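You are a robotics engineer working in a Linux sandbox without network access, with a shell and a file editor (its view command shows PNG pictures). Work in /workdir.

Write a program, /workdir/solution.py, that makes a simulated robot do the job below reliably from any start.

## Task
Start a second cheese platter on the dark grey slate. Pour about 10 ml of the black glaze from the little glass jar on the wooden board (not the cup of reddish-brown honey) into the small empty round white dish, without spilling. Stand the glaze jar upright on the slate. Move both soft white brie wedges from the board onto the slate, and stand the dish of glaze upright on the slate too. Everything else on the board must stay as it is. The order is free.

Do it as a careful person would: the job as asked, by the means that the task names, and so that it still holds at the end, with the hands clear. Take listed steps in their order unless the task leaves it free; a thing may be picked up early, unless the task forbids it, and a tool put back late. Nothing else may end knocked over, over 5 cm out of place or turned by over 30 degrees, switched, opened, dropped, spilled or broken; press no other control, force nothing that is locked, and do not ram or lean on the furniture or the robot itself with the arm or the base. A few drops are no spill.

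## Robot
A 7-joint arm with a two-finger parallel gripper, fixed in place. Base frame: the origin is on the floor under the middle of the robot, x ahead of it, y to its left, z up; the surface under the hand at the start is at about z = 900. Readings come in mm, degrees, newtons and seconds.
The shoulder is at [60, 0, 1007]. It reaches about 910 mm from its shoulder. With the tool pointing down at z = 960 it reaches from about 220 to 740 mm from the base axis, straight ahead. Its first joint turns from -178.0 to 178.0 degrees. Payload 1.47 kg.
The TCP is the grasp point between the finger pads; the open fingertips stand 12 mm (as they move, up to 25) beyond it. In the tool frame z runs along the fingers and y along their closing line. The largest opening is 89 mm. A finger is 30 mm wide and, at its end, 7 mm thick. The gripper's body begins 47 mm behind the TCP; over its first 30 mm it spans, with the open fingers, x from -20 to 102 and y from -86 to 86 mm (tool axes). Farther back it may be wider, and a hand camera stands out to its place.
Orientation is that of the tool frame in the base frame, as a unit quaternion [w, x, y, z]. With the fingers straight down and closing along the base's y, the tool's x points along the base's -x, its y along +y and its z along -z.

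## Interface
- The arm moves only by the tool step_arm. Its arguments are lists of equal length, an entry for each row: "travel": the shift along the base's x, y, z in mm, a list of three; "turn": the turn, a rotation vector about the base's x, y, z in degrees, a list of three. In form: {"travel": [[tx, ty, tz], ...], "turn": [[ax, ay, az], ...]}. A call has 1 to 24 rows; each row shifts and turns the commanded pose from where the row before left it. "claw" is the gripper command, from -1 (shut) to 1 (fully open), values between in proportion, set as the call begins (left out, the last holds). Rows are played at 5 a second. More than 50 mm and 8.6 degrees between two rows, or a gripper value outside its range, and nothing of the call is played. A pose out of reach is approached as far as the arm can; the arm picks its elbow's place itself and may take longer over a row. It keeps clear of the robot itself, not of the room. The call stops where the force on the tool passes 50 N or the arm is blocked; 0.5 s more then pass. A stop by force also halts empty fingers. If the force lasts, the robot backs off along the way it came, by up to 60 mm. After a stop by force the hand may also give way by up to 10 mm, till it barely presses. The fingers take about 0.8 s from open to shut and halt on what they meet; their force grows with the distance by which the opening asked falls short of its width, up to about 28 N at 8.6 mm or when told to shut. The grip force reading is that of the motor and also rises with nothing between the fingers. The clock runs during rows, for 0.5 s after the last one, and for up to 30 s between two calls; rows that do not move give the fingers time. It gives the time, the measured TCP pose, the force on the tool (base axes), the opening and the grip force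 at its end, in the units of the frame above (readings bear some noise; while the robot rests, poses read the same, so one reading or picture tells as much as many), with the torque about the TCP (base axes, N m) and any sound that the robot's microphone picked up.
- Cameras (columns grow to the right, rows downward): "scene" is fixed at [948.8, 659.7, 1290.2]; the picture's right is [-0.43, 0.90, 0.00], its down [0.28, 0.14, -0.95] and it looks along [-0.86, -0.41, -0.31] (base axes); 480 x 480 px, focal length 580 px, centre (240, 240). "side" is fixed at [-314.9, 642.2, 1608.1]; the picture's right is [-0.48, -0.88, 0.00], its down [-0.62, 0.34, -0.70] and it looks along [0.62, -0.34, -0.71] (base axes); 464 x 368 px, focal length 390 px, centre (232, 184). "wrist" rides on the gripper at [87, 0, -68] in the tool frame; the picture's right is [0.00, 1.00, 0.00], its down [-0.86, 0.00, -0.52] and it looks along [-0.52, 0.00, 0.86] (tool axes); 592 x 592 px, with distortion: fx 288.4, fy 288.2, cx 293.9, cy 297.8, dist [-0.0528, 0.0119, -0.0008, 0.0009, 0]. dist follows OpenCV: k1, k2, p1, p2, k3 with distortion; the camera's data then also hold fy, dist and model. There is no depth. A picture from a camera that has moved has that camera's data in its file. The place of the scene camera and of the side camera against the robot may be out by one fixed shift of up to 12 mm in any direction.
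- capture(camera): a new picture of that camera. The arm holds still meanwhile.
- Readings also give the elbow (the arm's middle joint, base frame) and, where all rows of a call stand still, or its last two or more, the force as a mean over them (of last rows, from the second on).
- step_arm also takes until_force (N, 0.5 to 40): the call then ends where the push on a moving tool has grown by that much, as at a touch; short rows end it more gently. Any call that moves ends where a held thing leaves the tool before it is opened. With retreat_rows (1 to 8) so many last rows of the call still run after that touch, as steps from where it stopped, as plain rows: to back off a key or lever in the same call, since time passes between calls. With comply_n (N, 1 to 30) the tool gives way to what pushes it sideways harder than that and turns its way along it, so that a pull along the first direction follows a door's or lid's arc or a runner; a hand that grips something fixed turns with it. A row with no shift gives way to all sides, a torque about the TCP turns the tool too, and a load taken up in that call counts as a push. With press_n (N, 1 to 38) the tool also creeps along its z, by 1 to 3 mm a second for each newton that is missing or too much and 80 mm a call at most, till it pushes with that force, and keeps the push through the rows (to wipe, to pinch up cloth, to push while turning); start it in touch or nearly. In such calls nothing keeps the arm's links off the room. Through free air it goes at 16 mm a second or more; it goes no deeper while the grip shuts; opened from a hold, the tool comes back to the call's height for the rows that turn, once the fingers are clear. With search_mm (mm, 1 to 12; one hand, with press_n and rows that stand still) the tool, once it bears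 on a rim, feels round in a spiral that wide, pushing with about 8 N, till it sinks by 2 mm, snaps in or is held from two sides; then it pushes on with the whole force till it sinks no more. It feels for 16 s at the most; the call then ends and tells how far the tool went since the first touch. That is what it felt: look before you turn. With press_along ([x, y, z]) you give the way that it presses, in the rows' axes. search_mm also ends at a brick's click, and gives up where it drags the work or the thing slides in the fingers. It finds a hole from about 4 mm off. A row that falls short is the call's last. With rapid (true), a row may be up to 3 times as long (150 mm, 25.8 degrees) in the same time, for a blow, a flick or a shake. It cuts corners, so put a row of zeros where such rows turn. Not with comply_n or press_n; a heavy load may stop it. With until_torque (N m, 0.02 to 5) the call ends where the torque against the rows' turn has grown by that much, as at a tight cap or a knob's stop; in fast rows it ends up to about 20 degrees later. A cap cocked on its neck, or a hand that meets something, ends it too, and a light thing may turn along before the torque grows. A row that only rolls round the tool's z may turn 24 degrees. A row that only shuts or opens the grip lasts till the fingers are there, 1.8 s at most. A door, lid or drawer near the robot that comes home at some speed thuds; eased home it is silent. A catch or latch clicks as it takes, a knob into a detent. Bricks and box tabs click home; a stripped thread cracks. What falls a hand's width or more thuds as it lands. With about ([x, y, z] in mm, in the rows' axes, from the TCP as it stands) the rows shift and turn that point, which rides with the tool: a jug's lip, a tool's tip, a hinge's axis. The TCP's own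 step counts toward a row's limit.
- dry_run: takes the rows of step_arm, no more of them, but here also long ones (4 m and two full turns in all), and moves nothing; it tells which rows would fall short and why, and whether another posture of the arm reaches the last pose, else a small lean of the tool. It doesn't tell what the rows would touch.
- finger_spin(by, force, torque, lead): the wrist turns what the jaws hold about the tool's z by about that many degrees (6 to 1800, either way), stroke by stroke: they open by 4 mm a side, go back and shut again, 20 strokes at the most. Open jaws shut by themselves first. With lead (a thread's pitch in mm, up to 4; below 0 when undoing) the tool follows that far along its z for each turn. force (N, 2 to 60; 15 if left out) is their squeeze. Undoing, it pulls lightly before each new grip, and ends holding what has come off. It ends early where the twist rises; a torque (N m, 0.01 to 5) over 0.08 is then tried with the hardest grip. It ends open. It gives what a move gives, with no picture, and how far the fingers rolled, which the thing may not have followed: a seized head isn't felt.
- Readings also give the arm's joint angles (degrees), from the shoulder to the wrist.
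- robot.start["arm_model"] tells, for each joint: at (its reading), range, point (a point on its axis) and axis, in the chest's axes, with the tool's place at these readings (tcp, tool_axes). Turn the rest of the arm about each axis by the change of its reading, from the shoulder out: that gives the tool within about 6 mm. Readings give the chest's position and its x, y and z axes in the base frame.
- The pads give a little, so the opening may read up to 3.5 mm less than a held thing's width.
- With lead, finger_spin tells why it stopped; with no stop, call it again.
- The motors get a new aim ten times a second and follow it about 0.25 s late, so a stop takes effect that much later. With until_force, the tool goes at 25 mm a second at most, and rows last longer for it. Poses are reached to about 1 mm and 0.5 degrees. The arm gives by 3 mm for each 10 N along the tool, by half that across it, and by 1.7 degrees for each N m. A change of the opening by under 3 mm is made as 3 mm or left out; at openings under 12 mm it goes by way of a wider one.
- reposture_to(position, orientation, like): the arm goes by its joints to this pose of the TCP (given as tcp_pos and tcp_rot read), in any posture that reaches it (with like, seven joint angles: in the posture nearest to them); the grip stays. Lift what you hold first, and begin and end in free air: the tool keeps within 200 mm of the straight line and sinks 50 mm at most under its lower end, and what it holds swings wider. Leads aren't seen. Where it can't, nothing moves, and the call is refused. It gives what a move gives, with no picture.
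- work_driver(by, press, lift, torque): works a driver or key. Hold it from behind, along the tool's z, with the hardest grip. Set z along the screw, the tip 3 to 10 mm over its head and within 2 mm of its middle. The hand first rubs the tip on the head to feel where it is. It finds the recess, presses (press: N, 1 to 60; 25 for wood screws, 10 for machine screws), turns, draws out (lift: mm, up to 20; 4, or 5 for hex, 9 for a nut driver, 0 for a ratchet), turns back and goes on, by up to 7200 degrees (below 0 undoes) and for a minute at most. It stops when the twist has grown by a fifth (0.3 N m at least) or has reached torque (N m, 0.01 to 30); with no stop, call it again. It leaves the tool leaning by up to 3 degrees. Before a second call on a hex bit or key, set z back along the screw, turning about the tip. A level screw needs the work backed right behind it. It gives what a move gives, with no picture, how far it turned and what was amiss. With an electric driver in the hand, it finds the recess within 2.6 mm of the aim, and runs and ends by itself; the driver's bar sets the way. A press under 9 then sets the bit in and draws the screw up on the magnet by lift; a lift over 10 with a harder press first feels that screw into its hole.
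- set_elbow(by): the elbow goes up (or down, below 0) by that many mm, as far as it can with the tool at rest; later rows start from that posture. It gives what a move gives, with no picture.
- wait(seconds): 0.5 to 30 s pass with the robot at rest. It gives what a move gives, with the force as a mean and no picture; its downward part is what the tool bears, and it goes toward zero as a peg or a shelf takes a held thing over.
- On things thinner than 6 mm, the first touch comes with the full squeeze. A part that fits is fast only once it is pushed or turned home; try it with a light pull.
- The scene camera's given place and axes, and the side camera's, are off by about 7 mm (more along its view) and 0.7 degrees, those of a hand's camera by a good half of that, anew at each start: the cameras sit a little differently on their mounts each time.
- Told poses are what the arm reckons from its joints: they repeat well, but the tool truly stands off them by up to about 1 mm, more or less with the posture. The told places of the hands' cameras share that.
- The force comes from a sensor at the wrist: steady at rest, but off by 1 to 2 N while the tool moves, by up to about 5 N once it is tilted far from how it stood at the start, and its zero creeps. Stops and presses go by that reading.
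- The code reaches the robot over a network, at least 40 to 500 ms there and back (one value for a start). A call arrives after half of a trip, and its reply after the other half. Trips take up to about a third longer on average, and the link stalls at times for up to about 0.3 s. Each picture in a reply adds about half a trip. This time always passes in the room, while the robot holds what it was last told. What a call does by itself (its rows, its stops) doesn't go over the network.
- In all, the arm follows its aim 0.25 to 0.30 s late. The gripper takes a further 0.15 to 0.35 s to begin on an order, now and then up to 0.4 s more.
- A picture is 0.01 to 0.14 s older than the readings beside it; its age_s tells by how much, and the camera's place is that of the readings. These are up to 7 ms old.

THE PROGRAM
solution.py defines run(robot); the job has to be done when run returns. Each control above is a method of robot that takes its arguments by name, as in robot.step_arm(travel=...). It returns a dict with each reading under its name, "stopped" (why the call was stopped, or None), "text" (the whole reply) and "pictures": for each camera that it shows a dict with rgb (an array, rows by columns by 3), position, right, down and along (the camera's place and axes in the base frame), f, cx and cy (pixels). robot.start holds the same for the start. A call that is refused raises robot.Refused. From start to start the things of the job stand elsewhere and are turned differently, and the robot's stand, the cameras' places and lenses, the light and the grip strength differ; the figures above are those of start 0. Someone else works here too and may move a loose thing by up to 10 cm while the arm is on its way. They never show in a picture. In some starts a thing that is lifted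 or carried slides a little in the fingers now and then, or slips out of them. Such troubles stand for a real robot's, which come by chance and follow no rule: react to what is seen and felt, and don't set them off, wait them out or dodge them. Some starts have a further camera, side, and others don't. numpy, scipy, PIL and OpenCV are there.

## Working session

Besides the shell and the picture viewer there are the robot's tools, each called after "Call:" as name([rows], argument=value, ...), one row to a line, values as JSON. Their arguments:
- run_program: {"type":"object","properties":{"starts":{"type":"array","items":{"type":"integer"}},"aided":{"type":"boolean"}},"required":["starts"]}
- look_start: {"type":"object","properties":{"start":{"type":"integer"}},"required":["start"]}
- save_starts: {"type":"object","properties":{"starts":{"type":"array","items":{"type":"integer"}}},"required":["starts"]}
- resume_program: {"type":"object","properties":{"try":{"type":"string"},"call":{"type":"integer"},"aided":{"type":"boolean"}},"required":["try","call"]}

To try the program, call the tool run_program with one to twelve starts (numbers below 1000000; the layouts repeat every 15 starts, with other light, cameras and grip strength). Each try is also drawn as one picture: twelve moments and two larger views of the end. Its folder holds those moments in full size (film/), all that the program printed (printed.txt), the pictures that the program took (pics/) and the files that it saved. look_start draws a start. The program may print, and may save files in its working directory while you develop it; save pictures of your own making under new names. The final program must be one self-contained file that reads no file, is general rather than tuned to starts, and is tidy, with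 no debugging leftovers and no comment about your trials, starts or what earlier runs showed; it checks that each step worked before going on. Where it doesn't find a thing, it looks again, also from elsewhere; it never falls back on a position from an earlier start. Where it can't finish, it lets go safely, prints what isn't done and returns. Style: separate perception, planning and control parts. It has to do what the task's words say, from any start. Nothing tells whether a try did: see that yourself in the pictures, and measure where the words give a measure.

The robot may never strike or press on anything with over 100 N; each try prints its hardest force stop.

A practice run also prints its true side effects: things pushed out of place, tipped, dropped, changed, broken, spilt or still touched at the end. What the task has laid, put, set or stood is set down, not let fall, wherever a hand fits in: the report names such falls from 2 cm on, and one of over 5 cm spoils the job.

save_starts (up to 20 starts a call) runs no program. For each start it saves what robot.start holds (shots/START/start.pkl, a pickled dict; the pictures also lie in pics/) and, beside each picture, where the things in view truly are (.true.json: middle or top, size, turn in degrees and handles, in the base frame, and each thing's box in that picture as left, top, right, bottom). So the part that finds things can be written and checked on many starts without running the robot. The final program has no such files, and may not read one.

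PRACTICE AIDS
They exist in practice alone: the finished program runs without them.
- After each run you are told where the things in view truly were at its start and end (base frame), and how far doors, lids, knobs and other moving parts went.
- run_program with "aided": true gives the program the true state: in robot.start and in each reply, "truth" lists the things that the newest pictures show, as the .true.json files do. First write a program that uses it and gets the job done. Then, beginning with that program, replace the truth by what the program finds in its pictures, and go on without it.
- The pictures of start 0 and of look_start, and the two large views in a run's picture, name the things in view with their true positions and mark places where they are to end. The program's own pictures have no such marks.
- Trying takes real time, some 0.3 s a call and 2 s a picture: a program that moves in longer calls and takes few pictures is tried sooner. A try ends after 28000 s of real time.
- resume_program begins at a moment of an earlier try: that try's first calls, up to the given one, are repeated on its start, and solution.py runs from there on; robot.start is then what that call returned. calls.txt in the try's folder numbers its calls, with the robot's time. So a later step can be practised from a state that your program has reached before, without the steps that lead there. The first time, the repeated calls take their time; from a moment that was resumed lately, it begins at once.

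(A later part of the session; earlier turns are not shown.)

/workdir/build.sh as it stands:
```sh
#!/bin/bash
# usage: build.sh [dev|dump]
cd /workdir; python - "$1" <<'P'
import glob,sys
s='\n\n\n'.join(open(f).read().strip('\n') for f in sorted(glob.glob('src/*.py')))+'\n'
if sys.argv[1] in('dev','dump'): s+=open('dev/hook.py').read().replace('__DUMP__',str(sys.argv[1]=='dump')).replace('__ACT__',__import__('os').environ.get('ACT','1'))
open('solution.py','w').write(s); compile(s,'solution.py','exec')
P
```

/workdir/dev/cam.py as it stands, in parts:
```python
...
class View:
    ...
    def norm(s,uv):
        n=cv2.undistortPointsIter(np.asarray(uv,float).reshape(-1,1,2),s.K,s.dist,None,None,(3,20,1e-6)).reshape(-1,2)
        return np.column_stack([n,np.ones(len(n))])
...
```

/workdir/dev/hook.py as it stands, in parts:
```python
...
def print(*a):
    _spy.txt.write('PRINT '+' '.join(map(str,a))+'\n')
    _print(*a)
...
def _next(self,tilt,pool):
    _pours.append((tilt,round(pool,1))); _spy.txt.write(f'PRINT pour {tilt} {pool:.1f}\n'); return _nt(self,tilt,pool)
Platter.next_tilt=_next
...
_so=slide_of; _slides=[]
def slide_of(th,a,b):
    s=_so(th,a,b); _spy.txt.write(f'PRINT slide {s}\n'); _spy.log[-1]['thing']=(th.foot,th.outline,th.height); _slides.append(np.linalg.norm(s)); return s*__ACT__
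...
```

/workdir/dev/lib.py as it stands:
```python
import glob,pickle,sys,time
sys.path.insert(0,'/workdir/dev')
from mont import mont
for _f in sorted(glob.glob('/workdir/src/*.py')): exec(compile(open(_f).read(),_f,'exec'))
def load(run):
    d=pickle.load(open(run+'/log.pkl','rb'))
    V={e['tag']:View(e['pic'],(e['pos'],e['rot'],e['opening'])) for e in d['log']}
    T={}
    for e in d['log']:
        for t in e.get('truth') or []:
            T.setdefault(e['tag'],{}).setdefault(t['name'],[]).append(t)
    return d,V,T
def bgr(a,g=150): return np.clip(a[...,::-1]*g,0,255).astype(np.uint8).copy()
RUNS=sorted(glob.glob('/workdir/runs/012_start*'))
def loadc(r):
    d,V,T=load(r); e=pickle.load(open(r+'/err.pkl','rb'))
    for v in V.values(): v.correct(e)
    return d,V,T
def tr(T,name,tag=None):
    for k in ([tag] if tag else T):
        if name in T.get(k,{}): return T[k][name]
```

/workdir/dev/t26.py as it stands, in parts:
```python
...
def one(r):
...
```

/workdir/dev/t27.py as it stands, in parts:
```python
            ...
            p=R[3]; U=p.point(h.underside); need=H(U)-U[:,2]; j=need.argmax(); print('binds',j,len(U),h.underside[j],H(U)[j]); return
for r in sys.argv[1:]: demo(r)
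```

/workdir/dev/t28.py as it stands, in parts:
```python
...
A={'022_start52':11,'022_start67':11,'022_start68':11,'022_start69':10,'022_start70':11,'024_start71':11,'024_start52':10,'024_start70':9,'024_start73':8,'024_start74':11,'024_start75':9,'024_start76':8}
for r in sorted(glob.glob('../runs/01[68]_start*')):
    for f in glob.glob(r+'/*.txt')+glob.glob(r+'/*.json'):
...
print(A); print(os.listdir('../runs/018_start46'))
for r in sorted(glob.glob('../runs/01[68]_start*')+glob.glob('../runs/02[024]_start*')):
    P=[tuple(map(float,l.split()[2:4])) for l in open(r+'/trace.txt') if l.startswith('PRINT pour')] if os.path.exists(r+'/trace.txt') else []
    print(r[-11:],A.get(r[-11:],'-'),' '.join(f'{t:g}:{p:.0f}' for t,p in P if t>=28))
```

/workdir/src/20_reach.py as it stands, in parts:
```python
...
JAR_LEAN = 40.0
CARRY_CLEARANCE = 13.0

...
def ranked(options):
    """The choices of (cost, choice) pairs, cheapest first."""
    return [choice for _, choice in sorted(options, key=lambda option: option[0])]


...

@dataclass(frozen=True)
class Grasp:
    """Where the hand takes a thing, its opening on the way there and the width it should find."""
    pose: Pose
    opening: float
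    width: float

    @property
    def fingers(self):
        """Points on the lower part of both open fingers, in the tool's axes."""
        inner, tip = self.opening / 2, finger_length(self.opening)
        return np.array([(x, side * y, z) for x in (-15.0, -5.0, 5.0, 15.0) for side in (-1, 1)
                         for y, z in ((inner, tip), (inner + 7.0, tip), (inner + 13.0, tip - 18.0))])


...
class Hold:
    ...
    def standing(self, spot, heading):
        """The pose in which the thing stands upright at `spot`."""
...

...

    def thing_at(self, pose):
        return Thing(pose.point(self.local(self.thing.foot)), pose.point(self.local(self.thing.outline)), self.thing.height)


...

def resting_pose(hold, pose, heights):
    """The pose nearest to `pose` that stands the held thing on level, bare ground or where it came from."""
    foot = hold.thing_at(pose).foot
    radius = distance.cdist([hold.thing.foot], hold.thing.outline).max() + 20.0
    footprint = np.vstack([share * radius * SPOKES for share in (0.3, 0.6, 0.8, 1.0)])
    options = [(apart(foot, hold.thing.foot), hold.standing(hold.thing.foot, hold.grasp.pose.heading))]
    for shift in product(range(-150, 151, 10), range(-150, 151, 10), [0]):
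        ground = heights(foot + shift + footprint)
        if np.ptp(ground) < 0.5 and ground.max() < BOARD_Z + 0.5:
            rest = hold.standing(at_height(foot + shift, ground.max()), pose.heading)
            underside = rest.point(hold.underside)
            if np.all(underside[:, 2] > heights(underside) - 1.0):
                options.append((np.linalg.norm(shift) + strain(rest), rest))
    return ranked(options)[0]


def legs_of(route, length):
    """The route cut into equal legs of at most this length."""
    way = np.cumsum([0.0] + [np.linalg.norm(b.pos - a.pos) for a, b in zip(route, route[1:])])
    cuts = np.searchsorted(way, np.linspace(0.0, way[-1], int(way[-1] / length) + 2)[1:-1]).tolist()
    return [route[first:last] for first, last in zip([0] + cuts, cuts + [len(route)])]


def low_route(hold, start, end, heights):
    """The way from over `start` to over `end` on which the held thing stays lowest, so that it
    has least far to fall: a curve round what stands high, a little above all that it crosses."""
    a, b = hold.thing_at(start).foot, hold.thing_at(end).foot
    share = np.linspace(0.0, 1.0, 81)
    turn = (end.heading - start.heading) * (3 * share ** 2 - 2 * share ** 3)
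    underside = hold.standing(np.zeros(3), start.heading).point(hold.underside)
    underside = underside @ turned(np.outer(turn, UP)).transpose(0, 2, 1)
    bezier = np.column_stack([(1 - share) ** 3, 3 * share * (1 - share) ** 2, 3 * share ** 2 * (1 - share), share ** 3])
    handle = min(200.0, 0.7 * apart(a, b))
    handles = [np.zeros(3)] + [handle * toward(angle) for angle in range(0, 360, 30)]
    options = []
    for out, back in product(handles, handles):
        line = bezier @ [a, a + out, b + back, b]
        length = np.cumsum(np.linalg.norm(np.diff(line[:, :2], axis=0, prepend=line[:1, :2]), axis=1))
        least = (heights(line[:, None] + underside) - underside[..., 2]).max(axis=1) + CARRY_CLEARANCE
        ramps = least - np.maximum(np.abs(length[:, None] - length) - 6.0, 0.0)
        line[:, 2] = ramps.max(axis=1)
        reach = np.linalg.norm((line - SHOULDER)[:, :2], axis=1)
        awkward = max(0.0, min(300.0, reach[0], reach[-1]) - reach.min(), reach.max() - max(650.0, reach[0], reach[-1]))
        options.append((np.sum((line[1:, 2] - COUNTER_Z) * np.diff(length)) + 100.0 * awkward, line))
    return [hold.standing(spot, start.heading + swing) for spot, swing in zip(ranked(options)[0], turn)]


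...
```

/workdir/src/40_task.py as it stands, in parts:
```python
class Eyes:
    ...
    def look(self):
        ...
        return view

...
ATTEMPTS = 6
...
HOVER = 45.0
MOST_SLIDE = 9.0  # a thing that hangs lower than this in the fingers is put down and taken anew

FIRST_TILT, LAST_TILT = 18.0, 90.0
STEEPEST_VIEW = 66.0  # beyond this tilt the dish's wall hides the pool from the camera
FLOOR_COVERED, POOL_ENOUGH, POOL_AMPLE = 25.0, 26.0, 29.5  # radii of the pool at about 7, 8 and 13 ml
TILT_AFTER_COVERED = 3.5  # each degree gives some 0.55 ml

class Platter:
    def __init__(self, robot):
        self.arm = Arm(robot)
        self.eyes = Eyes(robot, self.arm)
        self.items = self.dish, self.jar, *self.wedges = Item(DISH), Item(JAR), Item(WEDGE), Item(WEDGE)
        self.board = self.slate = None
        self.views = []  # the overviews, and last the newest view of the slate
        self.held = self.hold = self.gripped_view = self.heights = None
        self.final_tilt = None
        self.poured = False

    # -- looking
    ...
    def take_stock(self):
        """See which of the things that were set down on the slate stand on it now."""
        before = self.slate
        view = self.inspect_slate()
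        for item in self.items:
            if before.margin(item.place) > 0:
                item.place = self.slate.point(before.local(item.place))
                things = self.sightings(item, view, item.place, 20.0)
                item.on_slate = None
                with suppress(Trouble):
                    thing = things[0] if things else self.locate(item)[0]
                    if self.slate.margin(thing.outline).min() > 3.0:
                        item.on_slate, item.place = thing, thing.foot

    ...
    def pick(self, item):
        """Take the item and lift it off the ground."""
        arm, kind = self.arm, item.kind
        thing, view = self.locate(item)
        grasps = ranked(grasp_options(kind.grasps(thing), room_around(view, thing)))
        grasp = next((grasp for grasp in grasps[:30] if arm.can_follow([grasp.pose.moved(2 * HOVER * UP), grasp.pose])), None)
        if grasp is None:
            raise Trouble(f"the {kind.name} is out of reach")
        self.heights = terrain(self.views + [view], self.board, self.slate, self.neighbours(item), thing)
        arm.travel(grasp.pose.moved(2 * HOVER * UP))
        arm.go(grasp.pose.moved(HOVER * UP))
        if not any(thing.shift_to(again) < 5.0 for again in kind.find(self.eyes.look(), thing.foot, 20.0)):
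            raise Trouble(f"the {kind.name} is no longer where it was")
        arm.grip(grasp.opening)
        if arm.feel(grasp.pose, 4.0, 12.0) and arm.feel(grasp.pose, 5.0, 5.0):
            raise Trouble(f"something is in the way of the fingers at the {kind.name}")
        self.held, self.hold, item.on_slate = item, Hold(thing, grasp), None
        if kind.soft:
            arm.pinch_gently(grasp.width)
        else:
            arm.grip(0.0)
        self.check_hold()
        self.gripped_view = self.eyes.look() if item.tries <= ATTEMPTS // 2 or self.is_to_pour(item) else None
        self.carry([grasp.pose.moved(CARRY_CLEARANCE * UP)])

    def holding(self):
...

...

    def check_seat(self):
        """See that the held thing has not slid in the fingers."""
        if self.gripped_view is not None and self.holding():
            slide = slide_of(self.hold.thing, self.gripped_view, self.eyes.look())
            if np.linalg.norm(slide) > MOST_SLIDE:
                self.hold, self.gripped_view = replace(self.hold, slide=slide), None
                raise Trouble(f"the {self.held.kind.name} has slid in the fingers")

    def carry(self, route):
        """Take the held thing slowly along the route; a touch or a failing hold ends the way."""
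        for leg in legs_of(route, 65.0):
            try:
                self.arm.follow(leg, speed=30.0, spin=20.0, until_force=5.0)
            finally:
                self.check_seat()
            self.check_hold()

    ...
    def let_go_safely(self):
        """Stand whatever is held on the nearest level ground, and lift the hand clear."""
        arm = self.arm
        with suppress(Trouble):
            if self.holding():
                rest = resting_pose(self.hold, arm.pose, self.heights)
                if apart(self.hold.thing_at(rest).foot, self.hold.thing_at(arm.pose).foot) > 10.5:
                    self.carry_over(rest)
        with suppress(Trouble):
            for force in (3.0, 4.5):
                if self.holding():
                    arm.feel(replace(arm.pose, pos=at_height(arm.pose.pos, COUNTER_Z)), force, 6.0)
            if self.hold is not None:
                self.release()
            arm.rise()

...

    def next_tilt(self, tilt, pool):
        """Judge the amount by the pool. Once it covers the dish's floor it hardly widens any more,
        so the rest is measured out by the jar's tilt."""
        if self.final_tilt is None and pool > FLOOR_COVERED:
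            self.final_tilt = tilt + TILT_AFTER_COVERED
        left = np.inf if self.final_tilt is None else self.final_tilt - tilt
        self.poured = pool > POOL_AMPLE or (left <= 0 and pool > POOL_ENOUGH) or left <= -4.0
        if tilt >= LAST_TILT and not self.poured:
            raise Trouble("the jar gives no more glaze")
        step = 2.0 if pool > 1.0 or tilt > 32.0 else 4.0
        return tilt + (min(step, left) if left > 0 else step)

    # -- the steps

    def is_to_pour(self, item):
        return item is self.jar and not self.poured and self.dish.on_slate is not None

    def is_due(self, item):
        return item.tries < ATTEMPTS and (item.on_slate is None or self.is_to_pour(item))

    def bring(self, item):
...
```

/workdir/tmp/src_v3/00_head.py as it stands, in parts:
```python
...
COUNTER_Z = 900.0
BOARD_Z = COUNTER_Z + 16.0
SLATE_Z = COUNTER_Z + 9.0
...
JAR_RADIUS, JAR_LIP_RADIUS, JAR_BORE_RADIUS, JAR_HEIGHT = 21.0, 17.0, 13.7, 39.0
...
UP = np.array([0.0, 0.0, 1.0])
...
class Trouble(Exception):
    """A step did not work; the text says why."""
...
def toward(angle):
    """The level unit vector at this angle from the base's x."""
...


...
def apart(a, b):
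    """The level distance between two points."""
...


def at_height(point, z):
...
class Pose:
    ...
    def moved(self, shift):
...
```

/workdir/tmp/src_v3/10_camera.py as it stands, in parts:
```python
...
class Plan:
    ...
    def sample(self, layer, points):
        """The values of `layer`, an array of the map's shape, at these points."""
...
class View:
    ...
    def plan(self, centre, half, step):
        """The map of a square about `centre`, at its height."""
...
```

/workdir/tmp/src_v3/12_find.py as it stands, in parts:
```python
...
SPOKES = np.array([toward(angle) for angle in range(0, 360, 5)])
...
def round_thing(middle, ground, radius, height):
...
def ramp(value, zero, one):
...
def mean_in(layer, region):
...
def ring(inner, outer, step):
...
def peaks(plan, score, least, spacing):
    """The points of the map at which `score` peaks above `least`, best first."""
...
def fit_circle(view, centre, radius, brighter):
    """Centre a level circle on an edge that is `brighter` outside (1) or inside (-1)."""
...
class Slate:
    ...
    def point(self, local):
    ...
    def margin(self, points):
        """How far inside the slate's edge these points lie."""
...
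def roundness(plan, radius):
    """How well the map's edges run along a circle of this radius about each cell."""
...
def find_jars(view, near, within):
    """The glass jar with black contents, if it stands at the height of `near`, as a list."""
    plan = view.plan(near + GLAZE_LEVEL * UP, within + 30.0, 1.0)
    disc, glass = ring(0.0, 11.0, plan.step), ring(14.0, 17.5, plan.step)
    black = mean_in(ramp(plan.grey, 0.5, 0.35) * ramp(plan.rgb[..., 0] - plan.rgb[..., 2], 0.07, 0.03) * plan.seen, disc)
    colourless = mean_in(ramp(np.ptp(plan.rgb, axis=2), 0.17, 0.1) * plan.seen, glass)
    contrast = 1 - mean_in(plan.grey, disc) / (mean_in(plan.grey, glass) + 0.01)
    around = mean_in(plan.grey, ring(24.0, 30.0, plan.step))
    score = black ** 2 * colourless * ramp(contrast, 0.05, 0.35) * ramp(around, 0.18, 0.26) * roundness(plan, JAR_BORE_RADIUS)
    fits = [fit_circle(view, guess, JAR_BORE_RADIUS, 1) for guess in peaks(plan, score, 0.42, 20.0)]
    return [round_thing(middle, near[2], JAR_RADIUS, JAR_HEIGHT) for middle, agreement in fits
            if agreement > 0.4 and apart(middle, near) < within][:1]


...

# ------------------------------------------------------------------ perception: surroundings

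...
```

```bash
cd /workdir && python - <<'E'
def sub(f,a,b):
    s=open(f).read(); assert s.count(a)==1,(f,a,s.count(a)); open(f,'w').write(s.replace(a,b))
def cut(f,a,b,new):
    s=open(f).read(); i=s.index(a); j=s.index(b,i) if b else len(s); open(f,'w').write(s[:i]+new+s[j:])
F='src/12_find.py'; R='src/20_reach.py'; T='src/40_task.py'
cut(F,"    contrast = 1 - mean_in(plan.grey, disc)","@dataclass(frozen=True)\nclass Wedge",'''    contrast = 1 - mean_in(np.minimum(plan.grey, 0.5), disc) / (mean_in(plan.grey, glass) + 0.01)
    around = mean_in(plan.grey, ring(24.0, 30.0, plan.step))
    score = (ramp(black, 0.5, 0.85) * colourless * ramp(contrast, 0.05, 0.35) * ramp(around, 0.18, 0.26)
             * roundness(plan, JAR_BORE_RADIUS))
    best, jars = 0.27, []
    for guess in peaks(plan, score, 0.35, 20.0):
        middle, agreement = fit_circle(view, guess, JAR_BORE_RADIUS, 1)
        likeness = agreement * plan.sample(score, [guess])[0]
        if likeness > best and apart(middle, near) < within:
            best, jars = likeness, [round_thing(middle, near[2], JAR_RADIUS, JAR_HEIGHT)]
    return jars


def jar_slide(jar, gripped, later):
    """The shift of the upright jar in the fingers, from the picture that was taken as it was gripped
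    to a later one. It is found by matching the lip, and given as if the jar still stood in its place."""
    later = copy(later)
    later.pos, later.rot = gripped.pos, gripped.rot
    lip, half, leeway, step = jar.foot + JAR_HEIGHT * UP, JAR_LIP_RADIUS + 2.0, 10.0, 0.5

    def shades(plan):
        return np.log(np.clip(plan.grey, 0.1, 0.5)).astype(np.float32)

    pattern, mask = shades(gripped.plan(lip, half, step)), ring(11.0, half, step).astype(np.float32)
    drops = np.arange(-4.0, 37.0)
    match = np.nan_to_num([cv2.matchTemplate(shades(later.plan(lip - drop * UP, half + leeway, step)), pattern,
                                             cv2.TM_CCOEFF_NORMED, mask=mask) for drop in drops], posinf=0.0)
    drop, row, column = np.unravel_index(match.argmax(), match.shape)
    return np.array([row * step - leeway, column * step - leeway, -drops[drop]])


''')
cut(F,"def slide_of(","# ------------------------------------------------------------------ perception: surroundings","")
sub(R,"CARRY_CLEARANCE = 13.0","CARRY_CLEARANCE = 10.0")
cut(R,"    @property\n    def underside","    def thing_at",'''    def underside(self, pose, clearance):
        """Points that have to stay above the ground: under the gripper's links and body, and
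        `clearance` under the thing and the shut fingers."""
        thing = self.thing_at(pose)
        rim = thing.outline[np.linspace(0, len(thing.outline), 40, endpoint=False).astype(int)]
        fingers = pose.point(replace(self.grasp, opening=self.grasp.width).fingers)
        links = [(x, side * (self.grasp.width / 2 + 26.0), -22.0) for x in (-16.0, 0.0, 16.0) for side in (-1, 1)]
        body = [(x, y, -47.0) for x in (-20.0, 20.0, 60.0, 102.0) for y in np.linspace(-86.0, 86.0, 7)]
        return np.vstack([np.vstack([rim, (rim[::4] + thing.foot) / 2, fingers]) - clearance * UP, pose.point(links + body)])

''')
cut(R,"def resting_pose(","def legs_of",'''def shift_to_level_ground(hold, pose, heights):
    """The shortest level shift that takes the held thing over bare ground away from any edge. It
    needs no lift, which a thing that has slid down in the fingers might not stand."""
    thing, underside = hold.thing_at(pose), hold.underside(pose, -4.0)
    around = thing.foot + (distance.cdist([thing.foot], thing.outline).max() + 20.0) * SPOKES
    options = [(200.0, np.zeros(3))]
    back = at_height(hold.thing.foot - thing.foot, 0.0)
    if np.linalg.norm(back) < 60.0 and thing.foot[2] > hold.thing.foot[2] - 4.0:
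        options.append((np.linalg.norm(back), back))
    for shift in np.array(list(product(range(-120, 121, 10), range(-120, 121, 10), [0.0]))):
        under = heights(np.vstack([thing.outline, thing.foot]) + shift)
        ground = under.max()
        if ground < BOARD_Z + 0.5 and min(under.min(), heights(around + shift).min()) > ground - 0.5:
            way = underside + np.linspace(0.0, 1.0, 25)[:, None, None] * shift
            free = np.all(way[..., 2] > heights(way), axis=1)
            if free[-1] and free[free.argmax():].all():
                options.append((np.linalg.norm(shift) + 2.0 * abs(thing.foot[2] - ground), shift))
    return ranked(options)[0]


''')
sub(R,'''    underside = hold.standing(np.zeros(3), start.heading).point(hold.underside)
''','''    underside = hold.underside(hold.standing(np.zeros(3), start.heading), CARRY_CLEARANCE)
''')
sub(R,".max(axis=1) + CARRY_CLEARANCE\n",".max(axis=1)\n")
cut(T,"MOST_SLIDE =","\n","MOST_SLIDE = 6.0  # a jar that has slid farther in the fingers is put down and taken anew")
cut(T,"FLOOR_COVERED, POOL_ENOUGH","\n\n\nclass Platter",'''GLAZE_ML, ML_PER_DEGREE = 10.0, 0.55
POOL_DEPTH = 3.7  # while it spreads over the dish's floor
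POOL_FORMED, POOL_ENOUGH, POOL_AMPLE = 15.0, 25.5, 29.5  # its radii at about 3, 8 and 13 ml''')
sub(T,"        self.final_tilt = None\n","        self.final_tilts = {}  # for each tilt reached, the one at which its pool promises enough\n")
cut(T,"    def next_tilt(","    # -- the steps",'''    def next_tilt(self, tilt, pool):
        """Judge the amount by the spreading pool. Once it covers the dish's floor it hardly widens
        any more, so the rest is measured out by the jar's tilt."""
        if pool > POOL_FORMED and tilt > max(self.final_tilts, default=0.0):
            self.final_tilts[tilt] = tilt + (GLAZE_ML - np.pi * pool ** 2 * POOL_DEPTH / 1000.0) / ML_PER_DEGREE
        left = np.median(list(self.final_tilts.values()) or np.inf) - tilt
        self.poured = pool > POOL_AMPLE or (left < 0.5 and pool > POOL_ENOUGH) or left < -4.0
        if tilt >= LAST_TILT and not self.poured:
            raise Trouble("the jar gives no more glaze")
        step = 2.0 if pool > 1.0 or tilt > 32.0 else 4.0
        return tilt + float(np.clip(left, 0.8, step))

''')
sub(T,"self.eyes.look() if item.tries <= ATTEMPTS // 2 or self.is_to_pour(item) else None","self.eyes.look() if self.is_to_pour(item) else None")
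cut(T,"    def check_seat(","    def carry(",'''    def check_seat(self):
        """See that the jar, which is to be poured from, has not slid in the fingers."""
        if self.gripped_view is not None and self.holding():
            slide = jar_slide(self.hold.thing, self.gripped_view, self.eyes.look())
            if np.linalg.norm(slide) > MOST_SLIDE:
                self.hold, self.gripped_view = replace(self.hold, slide=slide), None
                raise Trouble("the jar has slid in the fingers")

''')
cut(T,"                rest = resting_pose(","        with suppress(Trouble):\n            for force",'''                shift = shift_to_level_ground(self.hold, arm.pose, self.heights)
                if np.linalg.norm(shift) > 10.0:
                    self.carry([arm.pose.moved(2.0 * UP), arm.pose.moved(2.0 * UP + shift)])
''')
H='dev/hook.py'
s=open(H).read().replace('slide_of','jar_slide'); open(H,'w').write(s)
E
cat > dev/t29.py <<'E'
from lib import *
import os
for r in sorted(glob.glob('../runs/01[68]_start*')+glob.glob('../runs/02[024]_start*')):
    P=[tuple(map(float,l.split()[2:4])) for l in open(r+'/trace.txt') if l.startswith('PRINT pour')] if os.path.exists(r+'/trace.txt') else []
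    if not P: continue
    p=Platter.__new__(Platter); p.final_tilts={}; t=P[0][0]; x,y=np.array(P).T
    while True:
        n=p.next_tilt(t,np.interp(t,x,y))
        if p.poured: break
        t=n
    print(r[-11:].replace('_start',':'),round(t,1),end=' | ')
E
cd dev; python t29.py; echo; python t27.py ../runs/024_start{71,72,52} 2>&1 | tail -3
```

```text
016:31 59.0 | 016:33 60.2 | 016:35 59.3 | 016:41 59.2 | 018:43 58.9 | 018:46 59.9 | 018:47 58.9 | 018:49 59.9 | 018:50 60.9 | 018:51 59.2 | 018:53 62.8 | 018:54 58.8 | 018:55 58.0 | 018:57 58.8 | 018:59 59.9 | 020:52 58.9 | 020:60 58.0 | 020:61 59.2 | 020:62 59.1 | 020:63 58.8 | 020:64 65.1 | 020:65 67.0 | 020:66 59.1 | 022:52 58.8 | 022:67 57.9 | 022:68 58.8 | 022:69 57.8 | 022:70 58.0 | 022:71 58.0 | 024:52 58.0 | 024:70 57.6 | 024:71 65.5 | 024:73 57.9 | 024:74 59.7 | 024:75 58.0 | 024:76 59.8 | 
    return self.pos + np.asarray(local) @ self.rot.T
                      ~~~~~~~~~~~~~~~~~~^~~~~~~~~~~~
ValueError: matmul: Input operand 0 does not have enough dimensions (has 0, gufunc core with signature (n?,k),(k,m?)->(n?,m?) requires 1)
```

```bash
cd /workdir/dev && python - <<'E'
s=open('t27.py').read()
i=s.index("            p=R[3]"); j=s.index("for r in sys.argv")
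s=s[:i]+'''            print(); t0=time.time(); out=[]
            for q in range(0,200,15):
                p=R[int(np.searchsorted(s,q).clip(0,80))]; f=h.thing_at(p).foot
                tb=[t for e in d['log'] for t in e['truth'] or [] if t['name']=='cheese board'][0]
                loc=lambda x:(x-at_height(np.array(tb['centre'],float),0))[:2]@np.array([toward(tb['turn'])[:2],toward(tb['turn']+90)[:2]]).T
                half=np.array(tb['size'][:2])/2; ins=lambda x:np.min(half-np.abs(loc(x)))
                g=BOARD_Z if ins(f)>-20 else SLATE_Z if slate.margin(f)>-20 else COUNTER_Z
                hs=replace(h,slide=np.array([0,0,g-f[2]])); sh=shift_to_level_ground(hs,p,H)
                out.append(f"{q}:z{g-900:.0f} b{ins(f):.0f}>{ins(f+sh):.0f} s{slate.margin(f):.0f}>{slate.margin(f+sh):.0f} d{np.linalg.norm(sh):.0f}")
            print('   ',' | '.join(out),round((time.time()-t0)/14,2)); return
'''+s[j:]
open('t27.py','w').write(s)
E
python - <<'E'
import pickle
d=pickle.load(open('/workdir/runs/024_start72/log.pkl','rb'))
print([t for e in d['log'] for t in e['truth'] or [] if t['name']=='cheese board'][0])
E
python t27.py ../runs/024_start{71,72,52,73,76} 2>&1 | tail -12
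```

```text
{'name': 'cheese board', 'centre': [551.0, 588.0, 908.0], 'size': [451.0, 282.0, 16.0], 'yaw': -45.0, 'tilt': 0, 'foot_top_z': [900.0, 916.0]}
    for r in sys.argv[1:]: demo(r)
                           ~~~~^^^
  File "/workdir/dev/t27.py", line 24, in demo
    g=BOARD_Z if ins(f)>-20 else SLATE_Z if slate.margin(f)>-20 else COUNTER_Z
                 ~~~^^^
  File "/workdir/dev/t27.py", line 23, in <lambda>
    half=np.array(tb['size'][:2])/2; ins=lambda x:np.min(half-np.abs(loc(x)))
                                                                     ~~~^^^
  File "/workdir/dev/t27.py", line 22, in <lambda>
    loc=lambda x:(x-at_height(np.array(tb['centre'],float),0))[:2]@np.array([toward(tb['turn'])[:2],toward(tb['turn']+90)[:2]]).T
                                                                                    ~~^^^^^^^^
KeyError: 'turn'
```

```bash
cd /workdir/dev && sed -i "s/tb\['turn'\]/tb['yaw']/g" t27.py && python t27.py ../runs/024_start{71,72,52,73,76} 2>&1 | tail -12
```

```text
71 [13. 13. 13. 10. 10. 10. 10. 10. 10. 10.  9. 19. 29.] 
    0:z16 b57>57 s-114>-114 d0 | 15:z16 b42>42 s-98>-98 d0 | 30:z16 b27>37 s-83>-93 d10 | 45:z16 b13>33 s-68>-88 d20 | 60:z16 b-2>38 s-53>-93 d40 | 75:z16 b-17>33 s-38>-88 d50 | 90:z0 b-32>-32 s-22>-22 d0 | 105:z9 b-45>-95 s-8>37 d58 | 120:z9 b-60>-100 s6>41 d57 | 135:z9 b-75>-95 s22>37 d45 | 150:z9 b-87>-97 s35>38 d51 | 165:z9 b-99>-99 s48>40 d60 | 180:z9 b-116>-96 s66>39 d63 | 195:z9 b-130>-190 s77>62 d63 0.08
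72 [13. 13. 13. 13. 10. 10. 10. 10. 10. 10. 10.  9. -0.] 
    0:z16 b56>56 s-189>-189 d0 | 15:z16 b42>35 s-174>-170 d10 | 30:z16 b27>27 s-158>-158 d0 | 45:z16 b14>28 s-143>-156 d14 | 60:z16 b0>29 s-127>-154 d28 | 75:z16 b-12>31 s-114>-153 d42 | 90:z0 b-25>-46 s-99>-82 d22 | 105:z0 b-39>-46 s-82>-78 d10 | 120:z0 b-50>-50 s-69>-69 d0 | 135:z0 b-61>-61 s-55>-55 d0 | 150:z0 b-73>-73 s-40>-40 d0 | 165:z0 b-86>-79 s-25>-34 d10 | 180:z9 b-99>-71 s-9>-35 d28 | 195:z9 b-108>-73 s3>-33 d36 0.09
52 [13. 13. 13. 10. 10. 10. 10. 10. 10. 10. 10.  4. 13.] 
    0:z16 b57>57 s-114>-114 d0 | 15:z16 b40>33 s-99>-93 d10 | 30:z16 b24>24 s-84>-84 d0 | 45:z16 b9>23 s-70>-81 d20 | 60:z16 b-5>30 s-56>-92 d36 | 75:z16 b-19>23 s-43>-82 d45 | 90:z0 b-32>-46 s-31>-32 d86 | 105:z9 b-49>-98 s-16>39 d61 | 120:z9 b-60>-96 s-5>36 d50 | 135:z9 b-75>-96 s9>36 d41 | 150:z9 b-91>-98 s24>37 d36 | 165:z9 b-105>-98 s38>40 d50 | 180:z9 b-118>-97 s50>38 d54 | 195:z9 b-133>-98 s64>38 d61 0.07
73 [10. 10. 10. 10. 10. 10. 10. 10. 10. 10. 10. 10.  8.] 
    0:z16 b56>56 s-300>-300 d0 | 15:z16 b37>37 s-278>-278 d0 | 30:z16 b25>35 s-263>-272 d10 | 45:z16 b13>33 s-249>-267 d20 | 60:z16 b2>32 s-234>-257 d32 | 75:z16 b-10>30 s-220>-256 d40 | 90:z0 b-20>-40 s-206>-188 d20 | 105:z0 b-31>-41 s-192>-179 d14 | 120:z0 b-41>-41 s-178>-178 d0 | 135:z0 b-51>-51 s-165>-165 d0 | 150:z0 b-60>-60 s-152>-152 d0 | 165:z0 b-69>-69 s-139>-139 d0 | 180:z0 b-78>-78 s-126>-126 d0 | 195:z0 b-87>-87 s-113>-113 d0 0.13
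76 [13. 13. 13. 12. 10. 10. 10. 10. 10. 10. 10.  8.  3.] 
    0:z16 b57>57 s-108>-108 d0 | 15:z16 b42>35 s-92>-85 d10 | 30:z16 b28>28 s-78>-78 d0 | 45:z16 b14>28 s-63>-77 d14 | 60:z16 b1>29 s-50>-78 d28 | 75:z16 b-13>29 s-35>-78 d42 | 90:z0 b-25>-39 s-23>-26 d114 | 105:z9 b-36>-86 s-11>38 d50 | 120:z9 b-48>-84 s2>37 d36 | 135:z9 b-57>-85 s11>40 d28 | 150:z9 b-68>-83 s24>38 d14 | 165:z9 b-77>-84 s33>40 d10 | 180:z9 b-85>-85 s42>42 d0 | 195:z9 b-93>-86 s51>43 d10 0.09
```

```bash
cd /workdir && python - <<'E'
def sub(f,a,b):
    s=open(f).read(); assert s.count(a)==1,(f,a,s.count(a)); open(f,'w').write(s.replace(a,b))
sub('src/20_reach.py',"    options = [(200.0, np.zeros(3))]\n","    on_counter = thing.foot[2] < COUNTER_Z + 4.0\n    options = [(0.0 if on_counter else 200.0, np.zeros(3))]\n")
E
./build.sh dump
```

```text
(no output)
```

Call:
run_program(starts=[72,71,52,77,78,79,80,81], aided=true)

```text
start 72: the program ran to its end; ended at 497 s after 270 calls; force stops 0; side effects: dip dish tipped; spilled 8 ml or g; dip dish is still touched; something was spilt; picture: runs/025_start72/film.png
truly, at the start (base frame, mm): small glaze jar middle [441.0, 579.0, 935.0], turned -45.0 degrees; dip dish middle [128.0, 605.0, 915.0], turned -104.0 degrees; slate top [317.0, 317.0, 909.0], turned -23.0 degrees; brie wedge middle [521.0, 514.0, 926.0]; brie wedge middle [509.0, 560.0, 926.0]; slate middle [317.0, 317.0, 904.0], turned -23.0 degrees; cheese crumb middle [546.0, 418.0, 918.0], turned -45.0 degrees; cranberry cheese block middle [582.0, 437.0, 933.0], turned -47.0 degrees; cranberry cheese block middle [605.0, 419.0, 922.0], turned -45.0 degrees; almond middle [606.0, 487.0, 951.0], turned 159.0 degrees; cashew middle [599.0,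 504.0, 959.0], turned 46.0 degrees; almond middle [586.0, 504.0, 951.0], turned -92.0 degrees; almond middle [594.0, 502.0, 950.0], turned -107.0 degrees; peanut middle [615.0, 496.0, 956.0], turned 56.0 degrees; peanut middle [622.0, 488.0, 952.0], turned -33.0 degrees; almond middle [610.0, 503.0, 957.0], turned 42.0 degrees
truly, at the end (base frame, mm): small glaze jar middle [252.0, 394.0, 928.0], turned -133.0 degrees; dip dish middle [207.0, 453.0, 1018.0], turned -81.0 degrees; slate top [317.0, 317.0, 909.0], turned -23.0 degrees; brie wedge middle [255.0, 326.0, 919.0]; brie wedge middle [313.0, 270.0, 919.0]; slate middle [317.0, 317.0, 904.0], turned -23.0 degrees; emmental wedge middle [391.0, 630.0, 924.0], turned -45.0 degrees; emmental wedge middle [415.0, 657.0, 935.0], turned -44.0 degrees; cheddar wedge middle [486.0, 666.0, 924.0], turned -45.0 degrees; pecan middle [525.0, 615.0, 920.0], turned -143.0 degrees; pecan middle [536.0, 599.0, 920.0], turned -116.0 degrees; pecan middle [528.0, 639.0, 925.0], turned -163.0 degrees; pecan middle [541.0, 616.0, 924.0], turned 93.0 degrees; black olive middle [471.0, 736.0, 944.0], turned -169.0 degrees; cheese board middle [551.0, 588.0, 908.0], turned -45.0 degrees; green olive middle [463.0, 751.0, 948.0], turned -145.0 degrees
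Trying again: the dish is no longer where it was.
The platter is started.
slides 6 [0. 0. 0. 0. 0. 0.]
t 454.0 46:17.4 48:22.0 50:22.5 52:25.1 54:25.6 56:26.8 58:26.9

start 71: the program ran to its end; ended at 447 s after 243 calls; force stops 0; side effects: dip dish tipped; spilled 10 ml or g; dip dish is still touched; something was spilt; picture: runs/025_start71/film.png
truly, at the start (base frame, mm): small glaze jar middle [621.0, 97.0, 935.0], turned -90.0 degrees; dip dish middle [421.0, 340.0, 915.0], turned -134.0 degrees; slate top [405.0, 93.0, 909.0], turned -98.0 degrees; brie wedge middle [632.0, -6.0, 926.0]; brie wedge middle [656.0, 36.0, 926.0]; slate middle [405.0, 93.0, 904.0], turned -98.0 degrees; emmental wedge middle [622.0, 168.0, 924.0], turned -90.0 degrees; emmental wedge middle [658.0, 171.0, 935.0], turned -89.0 degrees; cheddar wedge middle [715.0, 127.0, 924.0], turned -90.0 degrees; green olive middle [759.0, 203.0, 948.0], turned 170.0 degrees; black olive middle [754.0, 187.0, 944.0], turned 146.0 degrees; green olive middle [758.0, 172.0, 950.0], turned -22.0 degrees
truly, at the end (base frame, mm): small glaze jar middle [438.0, -3.0, 928.0], turned 145.0 degrees; dip dish middle [497.0, 190.0, 1018.0], turned -147.0 degrees; slate top [405.0, 93.0, 909.0], turned -98.0 degrees; brie wedge middle [352.0, 22.0, 919.0]; brie wedge middle [359.0, 99.0, 919.0]; emmental wedge middle [622.0, 168.0, 924.0], turned -90.0 degrees; slate middle [405.0, 93.0, 904.0], turned -98.0 degrees; emmental wedge middle [658.0, 171.0, 935.0], turned -89.0 degrees; cheddar wedge middle [715.0, 127.0, 924.0], turned -90.0 degrees; black olive middle [754.0, 187.0, 944.0], turned 146.0 degrees; green olive middle [759.0, 203.0, 948.0], turned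 170.0 degrees; green olive middle [758.0, 172.0, 950.0], turned -22.0 degrees; pecan middle [716.0, 80.0, 920.0], turned 148.0 degrees; pecan middle [706.0, 63.0, 920.0], turned 172.0 degrees; pecan middle [725.0, 78.0, 925.0], turned 152.0 degrees; pecan middle [702.0, 44.0, 920.0], turned -161.0 degrees
The platter is started.
slides 5 [0. 0. 0. 1. 1.]
t 405.3 50:16.3 52:20.9 54:22.4 56:22.4 58:25.6 60:26.4 62:25.8 63:27.7

start 52: the program ran to its end; ended at 511 s after 257 calls; force stops 0; side effects: dip dish tipped; spilled 10 ml or g; dip dish is still touched; something was spilt; picture: runs/025_start52/film.png
truly, at the start (base frame, mm): small glaze jar middle [441.0, 579.0, 935.0], turned -45.0 degrees; dip dish middle [30.0, 511.0, 915.0], turned -151.0 degrees; slate top [247.0, 392.0, 909.0], turned 56.0 degrees; brie wedge middle [521.0, 514.0, 926.0]; brie wedge middle [509.0, 560.0, 926.0]; slate middle [247.0, 392.0, 904.0], turned 56.0 degrees
truly, at the end (base frame, mm): small glaze jar middle [293.0, 379.0, 928.0], turned -60.0 degrees; dip dish middle [207.0, 452.0, 1016.0], turned -61.0 degrees; slate top [247.0, 392.0, 909.0], turned 56.0 degrees; brie wedge middle [176.0, 368.0, 919.0]; brie wedge middle [250.0, 317.0, 919.0]; slate middle [247.0, 392.0, 904.0], turned 56.0 degrees; emmental wedge middle [391.0, 630.0, 924.0], turned -45.0 degrees; emmental wedge middle [415.0, 657.0, 935.0], turned -44.0 degrees; cheddar wedge middle [486.0, 666.0, 924.0], turned -45.0 degrees; pecan middle [525.0, 615.0, 920.0], turned -143.0 degrees; pecan middle [520.0, 634.0, 920.0], turned -167.0 degrees; pecan middle [536.0, 599.0, 920.0], turned -116.0 degrees; cured ham slice middle [48.0, 831.0, 904.0], its own corners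 [[100.0, 814.0, 904.0], [31.0, 876.0, 904.0], [-1.0, 848.0, 904.0], [69.0, 777.0, 904.0]], 100% lying open; pecan middle [528.0, 639.0, 925.0], turned -163.0 degrees; pecan middle [541.0, 616.0, 924.0], turned 93.0 degrees; black olive middle [471.0, 736.0, 944.0], turned -169.0 degrees
The platter is started.
slides 5 [0. 0. 0. 0. 0.]
t 465.9 46:16.3 48:20.2 50:19.7 52:25.1 54:26.1 56:26.2 58:26.6 59:28.0

start 77: the program ran to its end; ended at 507 s after 241 calls; force stops 0; side effects: dip dish tipped; spilled 10 ml or g; dip dish is still touched; something was spilt; picture: runs/025_start77/film.png
truly, at the start (base frame, mm): small glaze jar middle [371.0, 579.0, 935.0], turned -45.0 degrees; dip dish middle [31.0, 658.0, 915.0], turned -131.0 degrees; slate top [303.0, 272.0, 909.0], turned 61.0 degrees; brie wedge middle [451.0, 514.0, 926.0]; brie wedge middle [439.0, 560.0, 926.0]; slate middle [303.0, 272.0, 904.0], turned 61.0 degrees; cranberry cheese block middle [512.0, 437.0, 933.0], turned -47.0 degrees; cranberry cheese block middle [535.0, 419.0, 922.0], turned -45.0 degrees; cashew middle [528.0, 504.0, 959.0], turned 46.0 degrees; almond middle [536.0, 487.0, 951.0], turned 159.0 degrees; almond middle [522.0, 521.0, 959.0], turned 50.0 degrees; peanut middle [552.0, 488.0, 952.0], turned -33.0 degrees; cashew middle [530.0, 536.0, 964.0], turned 79.0 degrees; nut bowl middle [543.0, 510.0, 938.0], turned -45.0 degrees; cashew middle [569.0, 510.0, 955.0], turned -97.0 degrees; emmental wedge middle [320.0, 630.0, 924.0], turned -45.0 degrees
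truly, at the end (base frame, mm): small glaze jar middle [298.0, 172.0, 928.0], turned 149.0 degrees; dip dish middle [15.0, 473.0, 1018.0], turned -71.0 degrees; slate top [303.0, 272.0, 909.0], turned 61.0 degrees; brie wedge middle [256.0, 314.0, 919.0]; brie wedge middle [348.0, 231.0, 919.0]; emmental wedge middle [320.0, 630.0, 924.0], turned -45.0 degrees; slate middle [303.0, 272.0, 904.0], turned 61.0 degrees; emmental wedge middle [344.0, 657.0, 935.0], turned -44.0 degrees; cured ham slice middle [-23.0, 831.0, 904.0], its own corners [[29.0, 814.0, 904.0], [-40.0, 876.0, 904.0], [-71.0, 848.0, 904.0], [-2.0, 777.0, 904.0]], 100% lying open; cured ham slice middle [-7.0, 855.0, 905.0], its own corners [[45.0, 839.0, 904.0], [-34.0, 905.0, 904.0], [-57.0, 870.0, 906.0], [11.0, 806.0, 905.0]], 100% lying open; cheddar wedge middle [416.0, 666.0, 924.0], turned -45.0 degrees; cured ham slice middle [17.0, 871.0, 905.0], its own corners [[70.0, 850.0, 904.0], [-2.0, 925.0, 904.0], [-29.0, 889.0, 906.0], [33.0, 824.0, 906.0]], 100% lying open; ham tray middle [26.0, 882.0, 908.0], turned 46.0 degrees; cured ham slice middle [39.0, 889.0, 905.0], its own corners [[90.0, 871.0, 904.0], [19.0, 940.0, 904.0], [-9.0, 903.0, 906.0], [57.0, 841.0, 906.0]], 100% lying open; pecan middle [454.0, 615.0, 920.0], turned -143.0 degrees
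truly, parts that move: hob power key slides from 0 (shut) to 2 (open) mm: -0 at the start, -0 to -0 on the way, -0 at the end; hob minus key slides from 0 (shut) to 2 (open) mm: -0 at the start, -0 to -0 on the way, -0 at the end; right peninsula cupboard door turns from 0 (shut) to 108 (open) degrees: 0 at the start, 0 to 0 on the way, 0 at the end
The platter is started.
slides 6 [0. 0. 0. 0. 0. 0.]
t 460.4 44:15.3 46:16.9 48:18.0 50:17.4 52:24.7 54:25.7 56:27.7 58:27.9

start 78: the program ran to its end; ended at 14 s after 10 calls; force stops 0; side effects: none; picture: runs/025_start78/film.png
truly, at the start (base frame, mm): small glaze jar middle [622.0, 97.0, 935.0], turned -90.0 degrees; dip dish middle [458.0, 305.0, 915.0], turned -179.0 degrees; slate top [351.0, 8.0, 909.0], turned -75.0 degrees; brie wedge middle [632.0, -6.0, 926.0]; brie wedge middle [657.0, 36.0, 926.0]; slate middle [351.0, 8.0, 904.0], turned -75.0 degrees; cranberry cheese block middle [621.0, -103.0, 933.0], turned -92.0 degrees; cranberry cheese block middle [624.0, -132.0, 922.0], turned -90.0 degrees; hob power key middle [465.0, -481.0, 906.0], slid to -0.0 (shut 0.0, open 2.0); almond middle [673.0, -85.0, 951.0], turned 114.0 degrees; peanut middle [685.0, -96.0, 952.0], turned -78.0 degrees; cashew middle [680.0, -67.0, 959.0], turned 1.0 degrees; almond middle [671.0, -58.0, 951.0], turned -137.0 degrees; peanut middle [686.0, -85.0, 956.0], turned 11.0 degrees; almond middle [687.0, -76.0, 957.0], turned -3.0 degrees; hob minus key middle [465.0, -521.0, 906.0], slid to -0.0 (shut 0.0, open 2.0)
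truly, at the end (base frame, mm): small glaze jar middle [622.0, 97.0, 935.0], turned -90.0 degrees; dip dish middle [458.0, 305.0, 915.0], turned -179.0 degrees; slate top [351.0, 8.0, 909.0], turned -75.0 degrees; brie wedge middle [632.0, -6.0, 926.0]; brie wedge middle [657.0, 36.0, 926.0]
truly, parts that move: hob power key slides from 0 (shut) to 2 (open) mm: -0 at the start, -0 to -0 on the way, -0 at the end; hob minus key slides from 0 (shut) to 2 (open) mm: -0 at the start, -0 to -0 on the way, -0 at the end
Stopped: the board and the slate were not both found.
Not done: the glaze is not poured; a dish is not on the slate; a glaze jar is not on the slate; a brie wedge is not on the slate; a brie wedge is not on the slate.
slides 0 []
t 14.4

start 79: the program ran to its end; ended at 523 s after 254 calls; force stops 0; side effects: dip dish tipped; spilled 9 ml or g; dip dish is still touched; something was spilt; picture: runs/025_start79/film.png
truly, at the start (base frame, mm): small glaze jar middle [406.0, 543.0, 935.0], turned -45.0 degrees; dip dish middle [3.0, 462.0, 915.0], turned -60.0 degrees; slate top [419.0, 164.0, 909.0], turned 170.0 degrees; brie wedge middle [486.0, 479.0, 926.0]; brie wedge middle [474.0, 525.0, 926.0]; slate middle [419.0, 164.0, 904.0], turned 170.0 degrees
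truly, at the end (base frame, mm): small glaze jar middle [354.0, 222.0, 928.0], turned 175.0 degrees; dip dish middle [207.0, 454.0, 1018.0], turned -106.0 degrees; slate top [419.0, 164.0, 909.0], turned 170.0 degrees; brie wedge middle [441.0, 114.0, 919.0]; brie wedge middle [311.0, 153.0, 919.0]; emmental wedge middle [356.0, 595.0, 924.0], turned -45.0 degrees; emmental wedge middle [380.0, 622.0, 935.0], turned -44.0 degrees; cheddar wedge middle [451.0, 631.0, 924.0], turned -45.0 degrees; pecan middle [490.0, 580.0, 920.0], turned -143.0 degrees; pecan middle [485.0, 598.0, 920.0], turned -167.0 degrees; pecan middle [501.0, 563.0, 920.0], turned -116.0 degrees; pecan middle [492.0, 604.0, 925.0], turned -163.0 degrees; green olive middle [428.0, 716.0, 948.0], turned -145.0 degrees; pecan middle [506.0, 581.0, 924.0], turned 93.0 degrees; green olive middle [449.0, 693.0, 950.0], turned 23.0 degrees; cheddar wedge middle [477.0, 646.0, 924.0], turned -45.0 degrees
truly, parts that move: hob power key slides from 0 (shut) to 2 (open) mm: -0 at the start, -0 to -0 on the way, -0 at the end
The platter is started.
slides 8 [1. 1. 1. 1. 1. 1.]
t 476.5 44:15.9 46:16.6 48:18.8 50:22.5 52:24.1 54:24.0 56:27.3 58:27.7

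start 80: the program ran to its end; ended at 624 s after 278 calls; force stops 0; side effects: dip dish tipped; spilled 11 ml or g; dip dish is still touched; something was spilt; picture: runs/025_start80/film.png
truly, at the start (base frame, mm): small glaze jar middle [406.0, 543.0, 935.0], turned -45.0 degrees; dip dish middle [34.0, 605.0, 915.0], turned 45.0 degrees; slate top [412.0, 200.0, 909.0], turned 141.0 degrees; brie wedge middle [486.0, 479.0, 926.0]; brie wedge middle [474.0, 525.0, 926.0]; slate middle [412.0, 200.0, 904.0], turned 141.0 degrees; cheese crumb middle [511.0, 383.0, 918.0], turned -45.0 degrees; cranberry cheese block middle [547.0, 402.0, 933.0], turned -47.0 degrees; cranberry cheese block middle [570.0, 383.0, 922.0], turned -45.0 degrees; almond middle [571.0, 451.0, 951.0], turned 159.0 degrees; cashew middle [563.0, 469.0, 959.0], turned 46.0 degrees; almond middle [559.0, 467.0, 950.0], turned -107.0 degrees; almond middle [557.0, 486.0, 959.0], turned 50.0 degrees; almond middle [574.0, 467.0, 957.0], turned 42.0 degrees; peanut middle [580.0, 461.0, 956.0], turned 56.0 degrees; peanut middle [587.0, 452.0, 952.0], turned -33.0 degrees
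truly, at the end (base frame, mm): small glaze jar middle [393.0, 273.0, 928.0], turned -148.0 degrees; dip dish middle [57.0, 476.0, 1017.0], turned 99.0 degrees; slate top [412.0, 200.0, 909.0], turned 141.0 degrees; brie wedge middle [321.0, 255.0, 919.0]; brie wedge middle [382.0, 187.0, 919.0]; emmental wedge middle [356.0, 595.0, 924.0], turned -45.0 degrees; emmental wedge middle [380.0, 622.0, 935.0], turned -44.0 degrees; cheddar wedge middle [451.0, 631.0, 924.0], turned -45.0 degrees; ham tray middle [61.0, 846.0, 908.0], turned 46.0 degrees; black olive middle [436.0, 701.0, 944.0], turned -169.0 degrees; green olive middle [428.0, 716.0, 948.0], turned -145.0 degrees; pecan middle [490.0, 580.0, 920.0], turned -143.0 degrees; pecan middle [485.0, 598.0, 920.0], turned -167.0 degrees; green olive middle [449.0, 693.0, 950.0], turned 23.0 degrees; slate middle [412.0, 200.0, 904.0], turned 141.0 degrees; pecan middle [501.0, 563.0, 920.0], turned -116.0 degrees
truly, parts that move: hob power key slides from 0 (shut) to 2 (open) mm: -0 at the start, -0 to -0 on the way, -0 at the end
Trying again: the jar has slid in the fingers.
The platter is started.
slides 9 [ 0.  0.  0.  0.  2. 11.]
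t 572.2 46:15.5 48:17.2 50:22.5 52:22.1 54:25.9 56:27.2 58:26.3 59:27.6

start 81: the program ran to its end; ended at 467 s after 257 calls; force stops 0; side effects: dip dish tipped; spilled 9 ml or g; dip dish is still touched; something was spilt; picture: runs/025_start81/film.png
truly, at the start (base frame, mm): small glaze jar middle [406.0, 543.0, 935.0], turned -45.0 degrees; dip dish middle [160.0, 562.0, 915.0], turned -60.0 degrees; slate top [267.0, 297.0, 909.0], turned -45.0 degrees; brie wedge middle [486.0, 479.0, 926.0]; brie wedge middle [474.0, 525.0, 926.0]; slate middle [267.0, 297.0, 904.0], turned -45.0 degrees
truly, at the end (base frame, mm): small glaze jar middle [362.0, 263.0, 928.0], turned -61.0 degrees; dip dish middle [211.0, 450.0, 1017.0], turned -113.0 degrees; slate top [267.0, 297.0, 909.0], turned -45.0 degrees; brie wedge middle [309.0, 213.0, 919.0]; brie wedge middle [235.0, 264.0, 919.0]; slate middle [267.0, 297.0, 904.0], turned -45.0 degrees; emmental wedge middle [356.0, 595.0, 924.0], turned -45.0 degrees; emmental wedge middle [380.0, 622.0, 935.0], turned -44.0 degrees; cheddar wedge middle [451.0, 631.0, 924.0], turned -45.0 degrees; pecan middle [490.0, 580.0, 920.0], turned -143.0 degrees; pecan middle [485.0, 598.0, 920.0], turned -167.0 degrees; pecan middle [501.0, 563.0, 920.0], turned -116.0 degrees; pecan middle [492.0, 604.0, 925.0], turned -163.0 degrees; pecan middle [506.0, 581.0, 924.0], turned 93.0 degrees; green olive middle [428.0, 716.0, 948.0], turned -145.0 degrees; cheese board middle [515.0, 553.0, 908.0], turned -45.0 degrees
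truly, parts that move: hob power key slides from 0 (shut) to 2 (open) mm: -0 at the start, -0 to -0 on the way, -0 at the end
The platter is started.
slides 6 [0. 0. 0. 0. 0. 0.]
t 425.9 46:15.4 48:20.9 50:22.5 52:21.8 54:26.0 56:26.9 58:27.4 59:27.2
```

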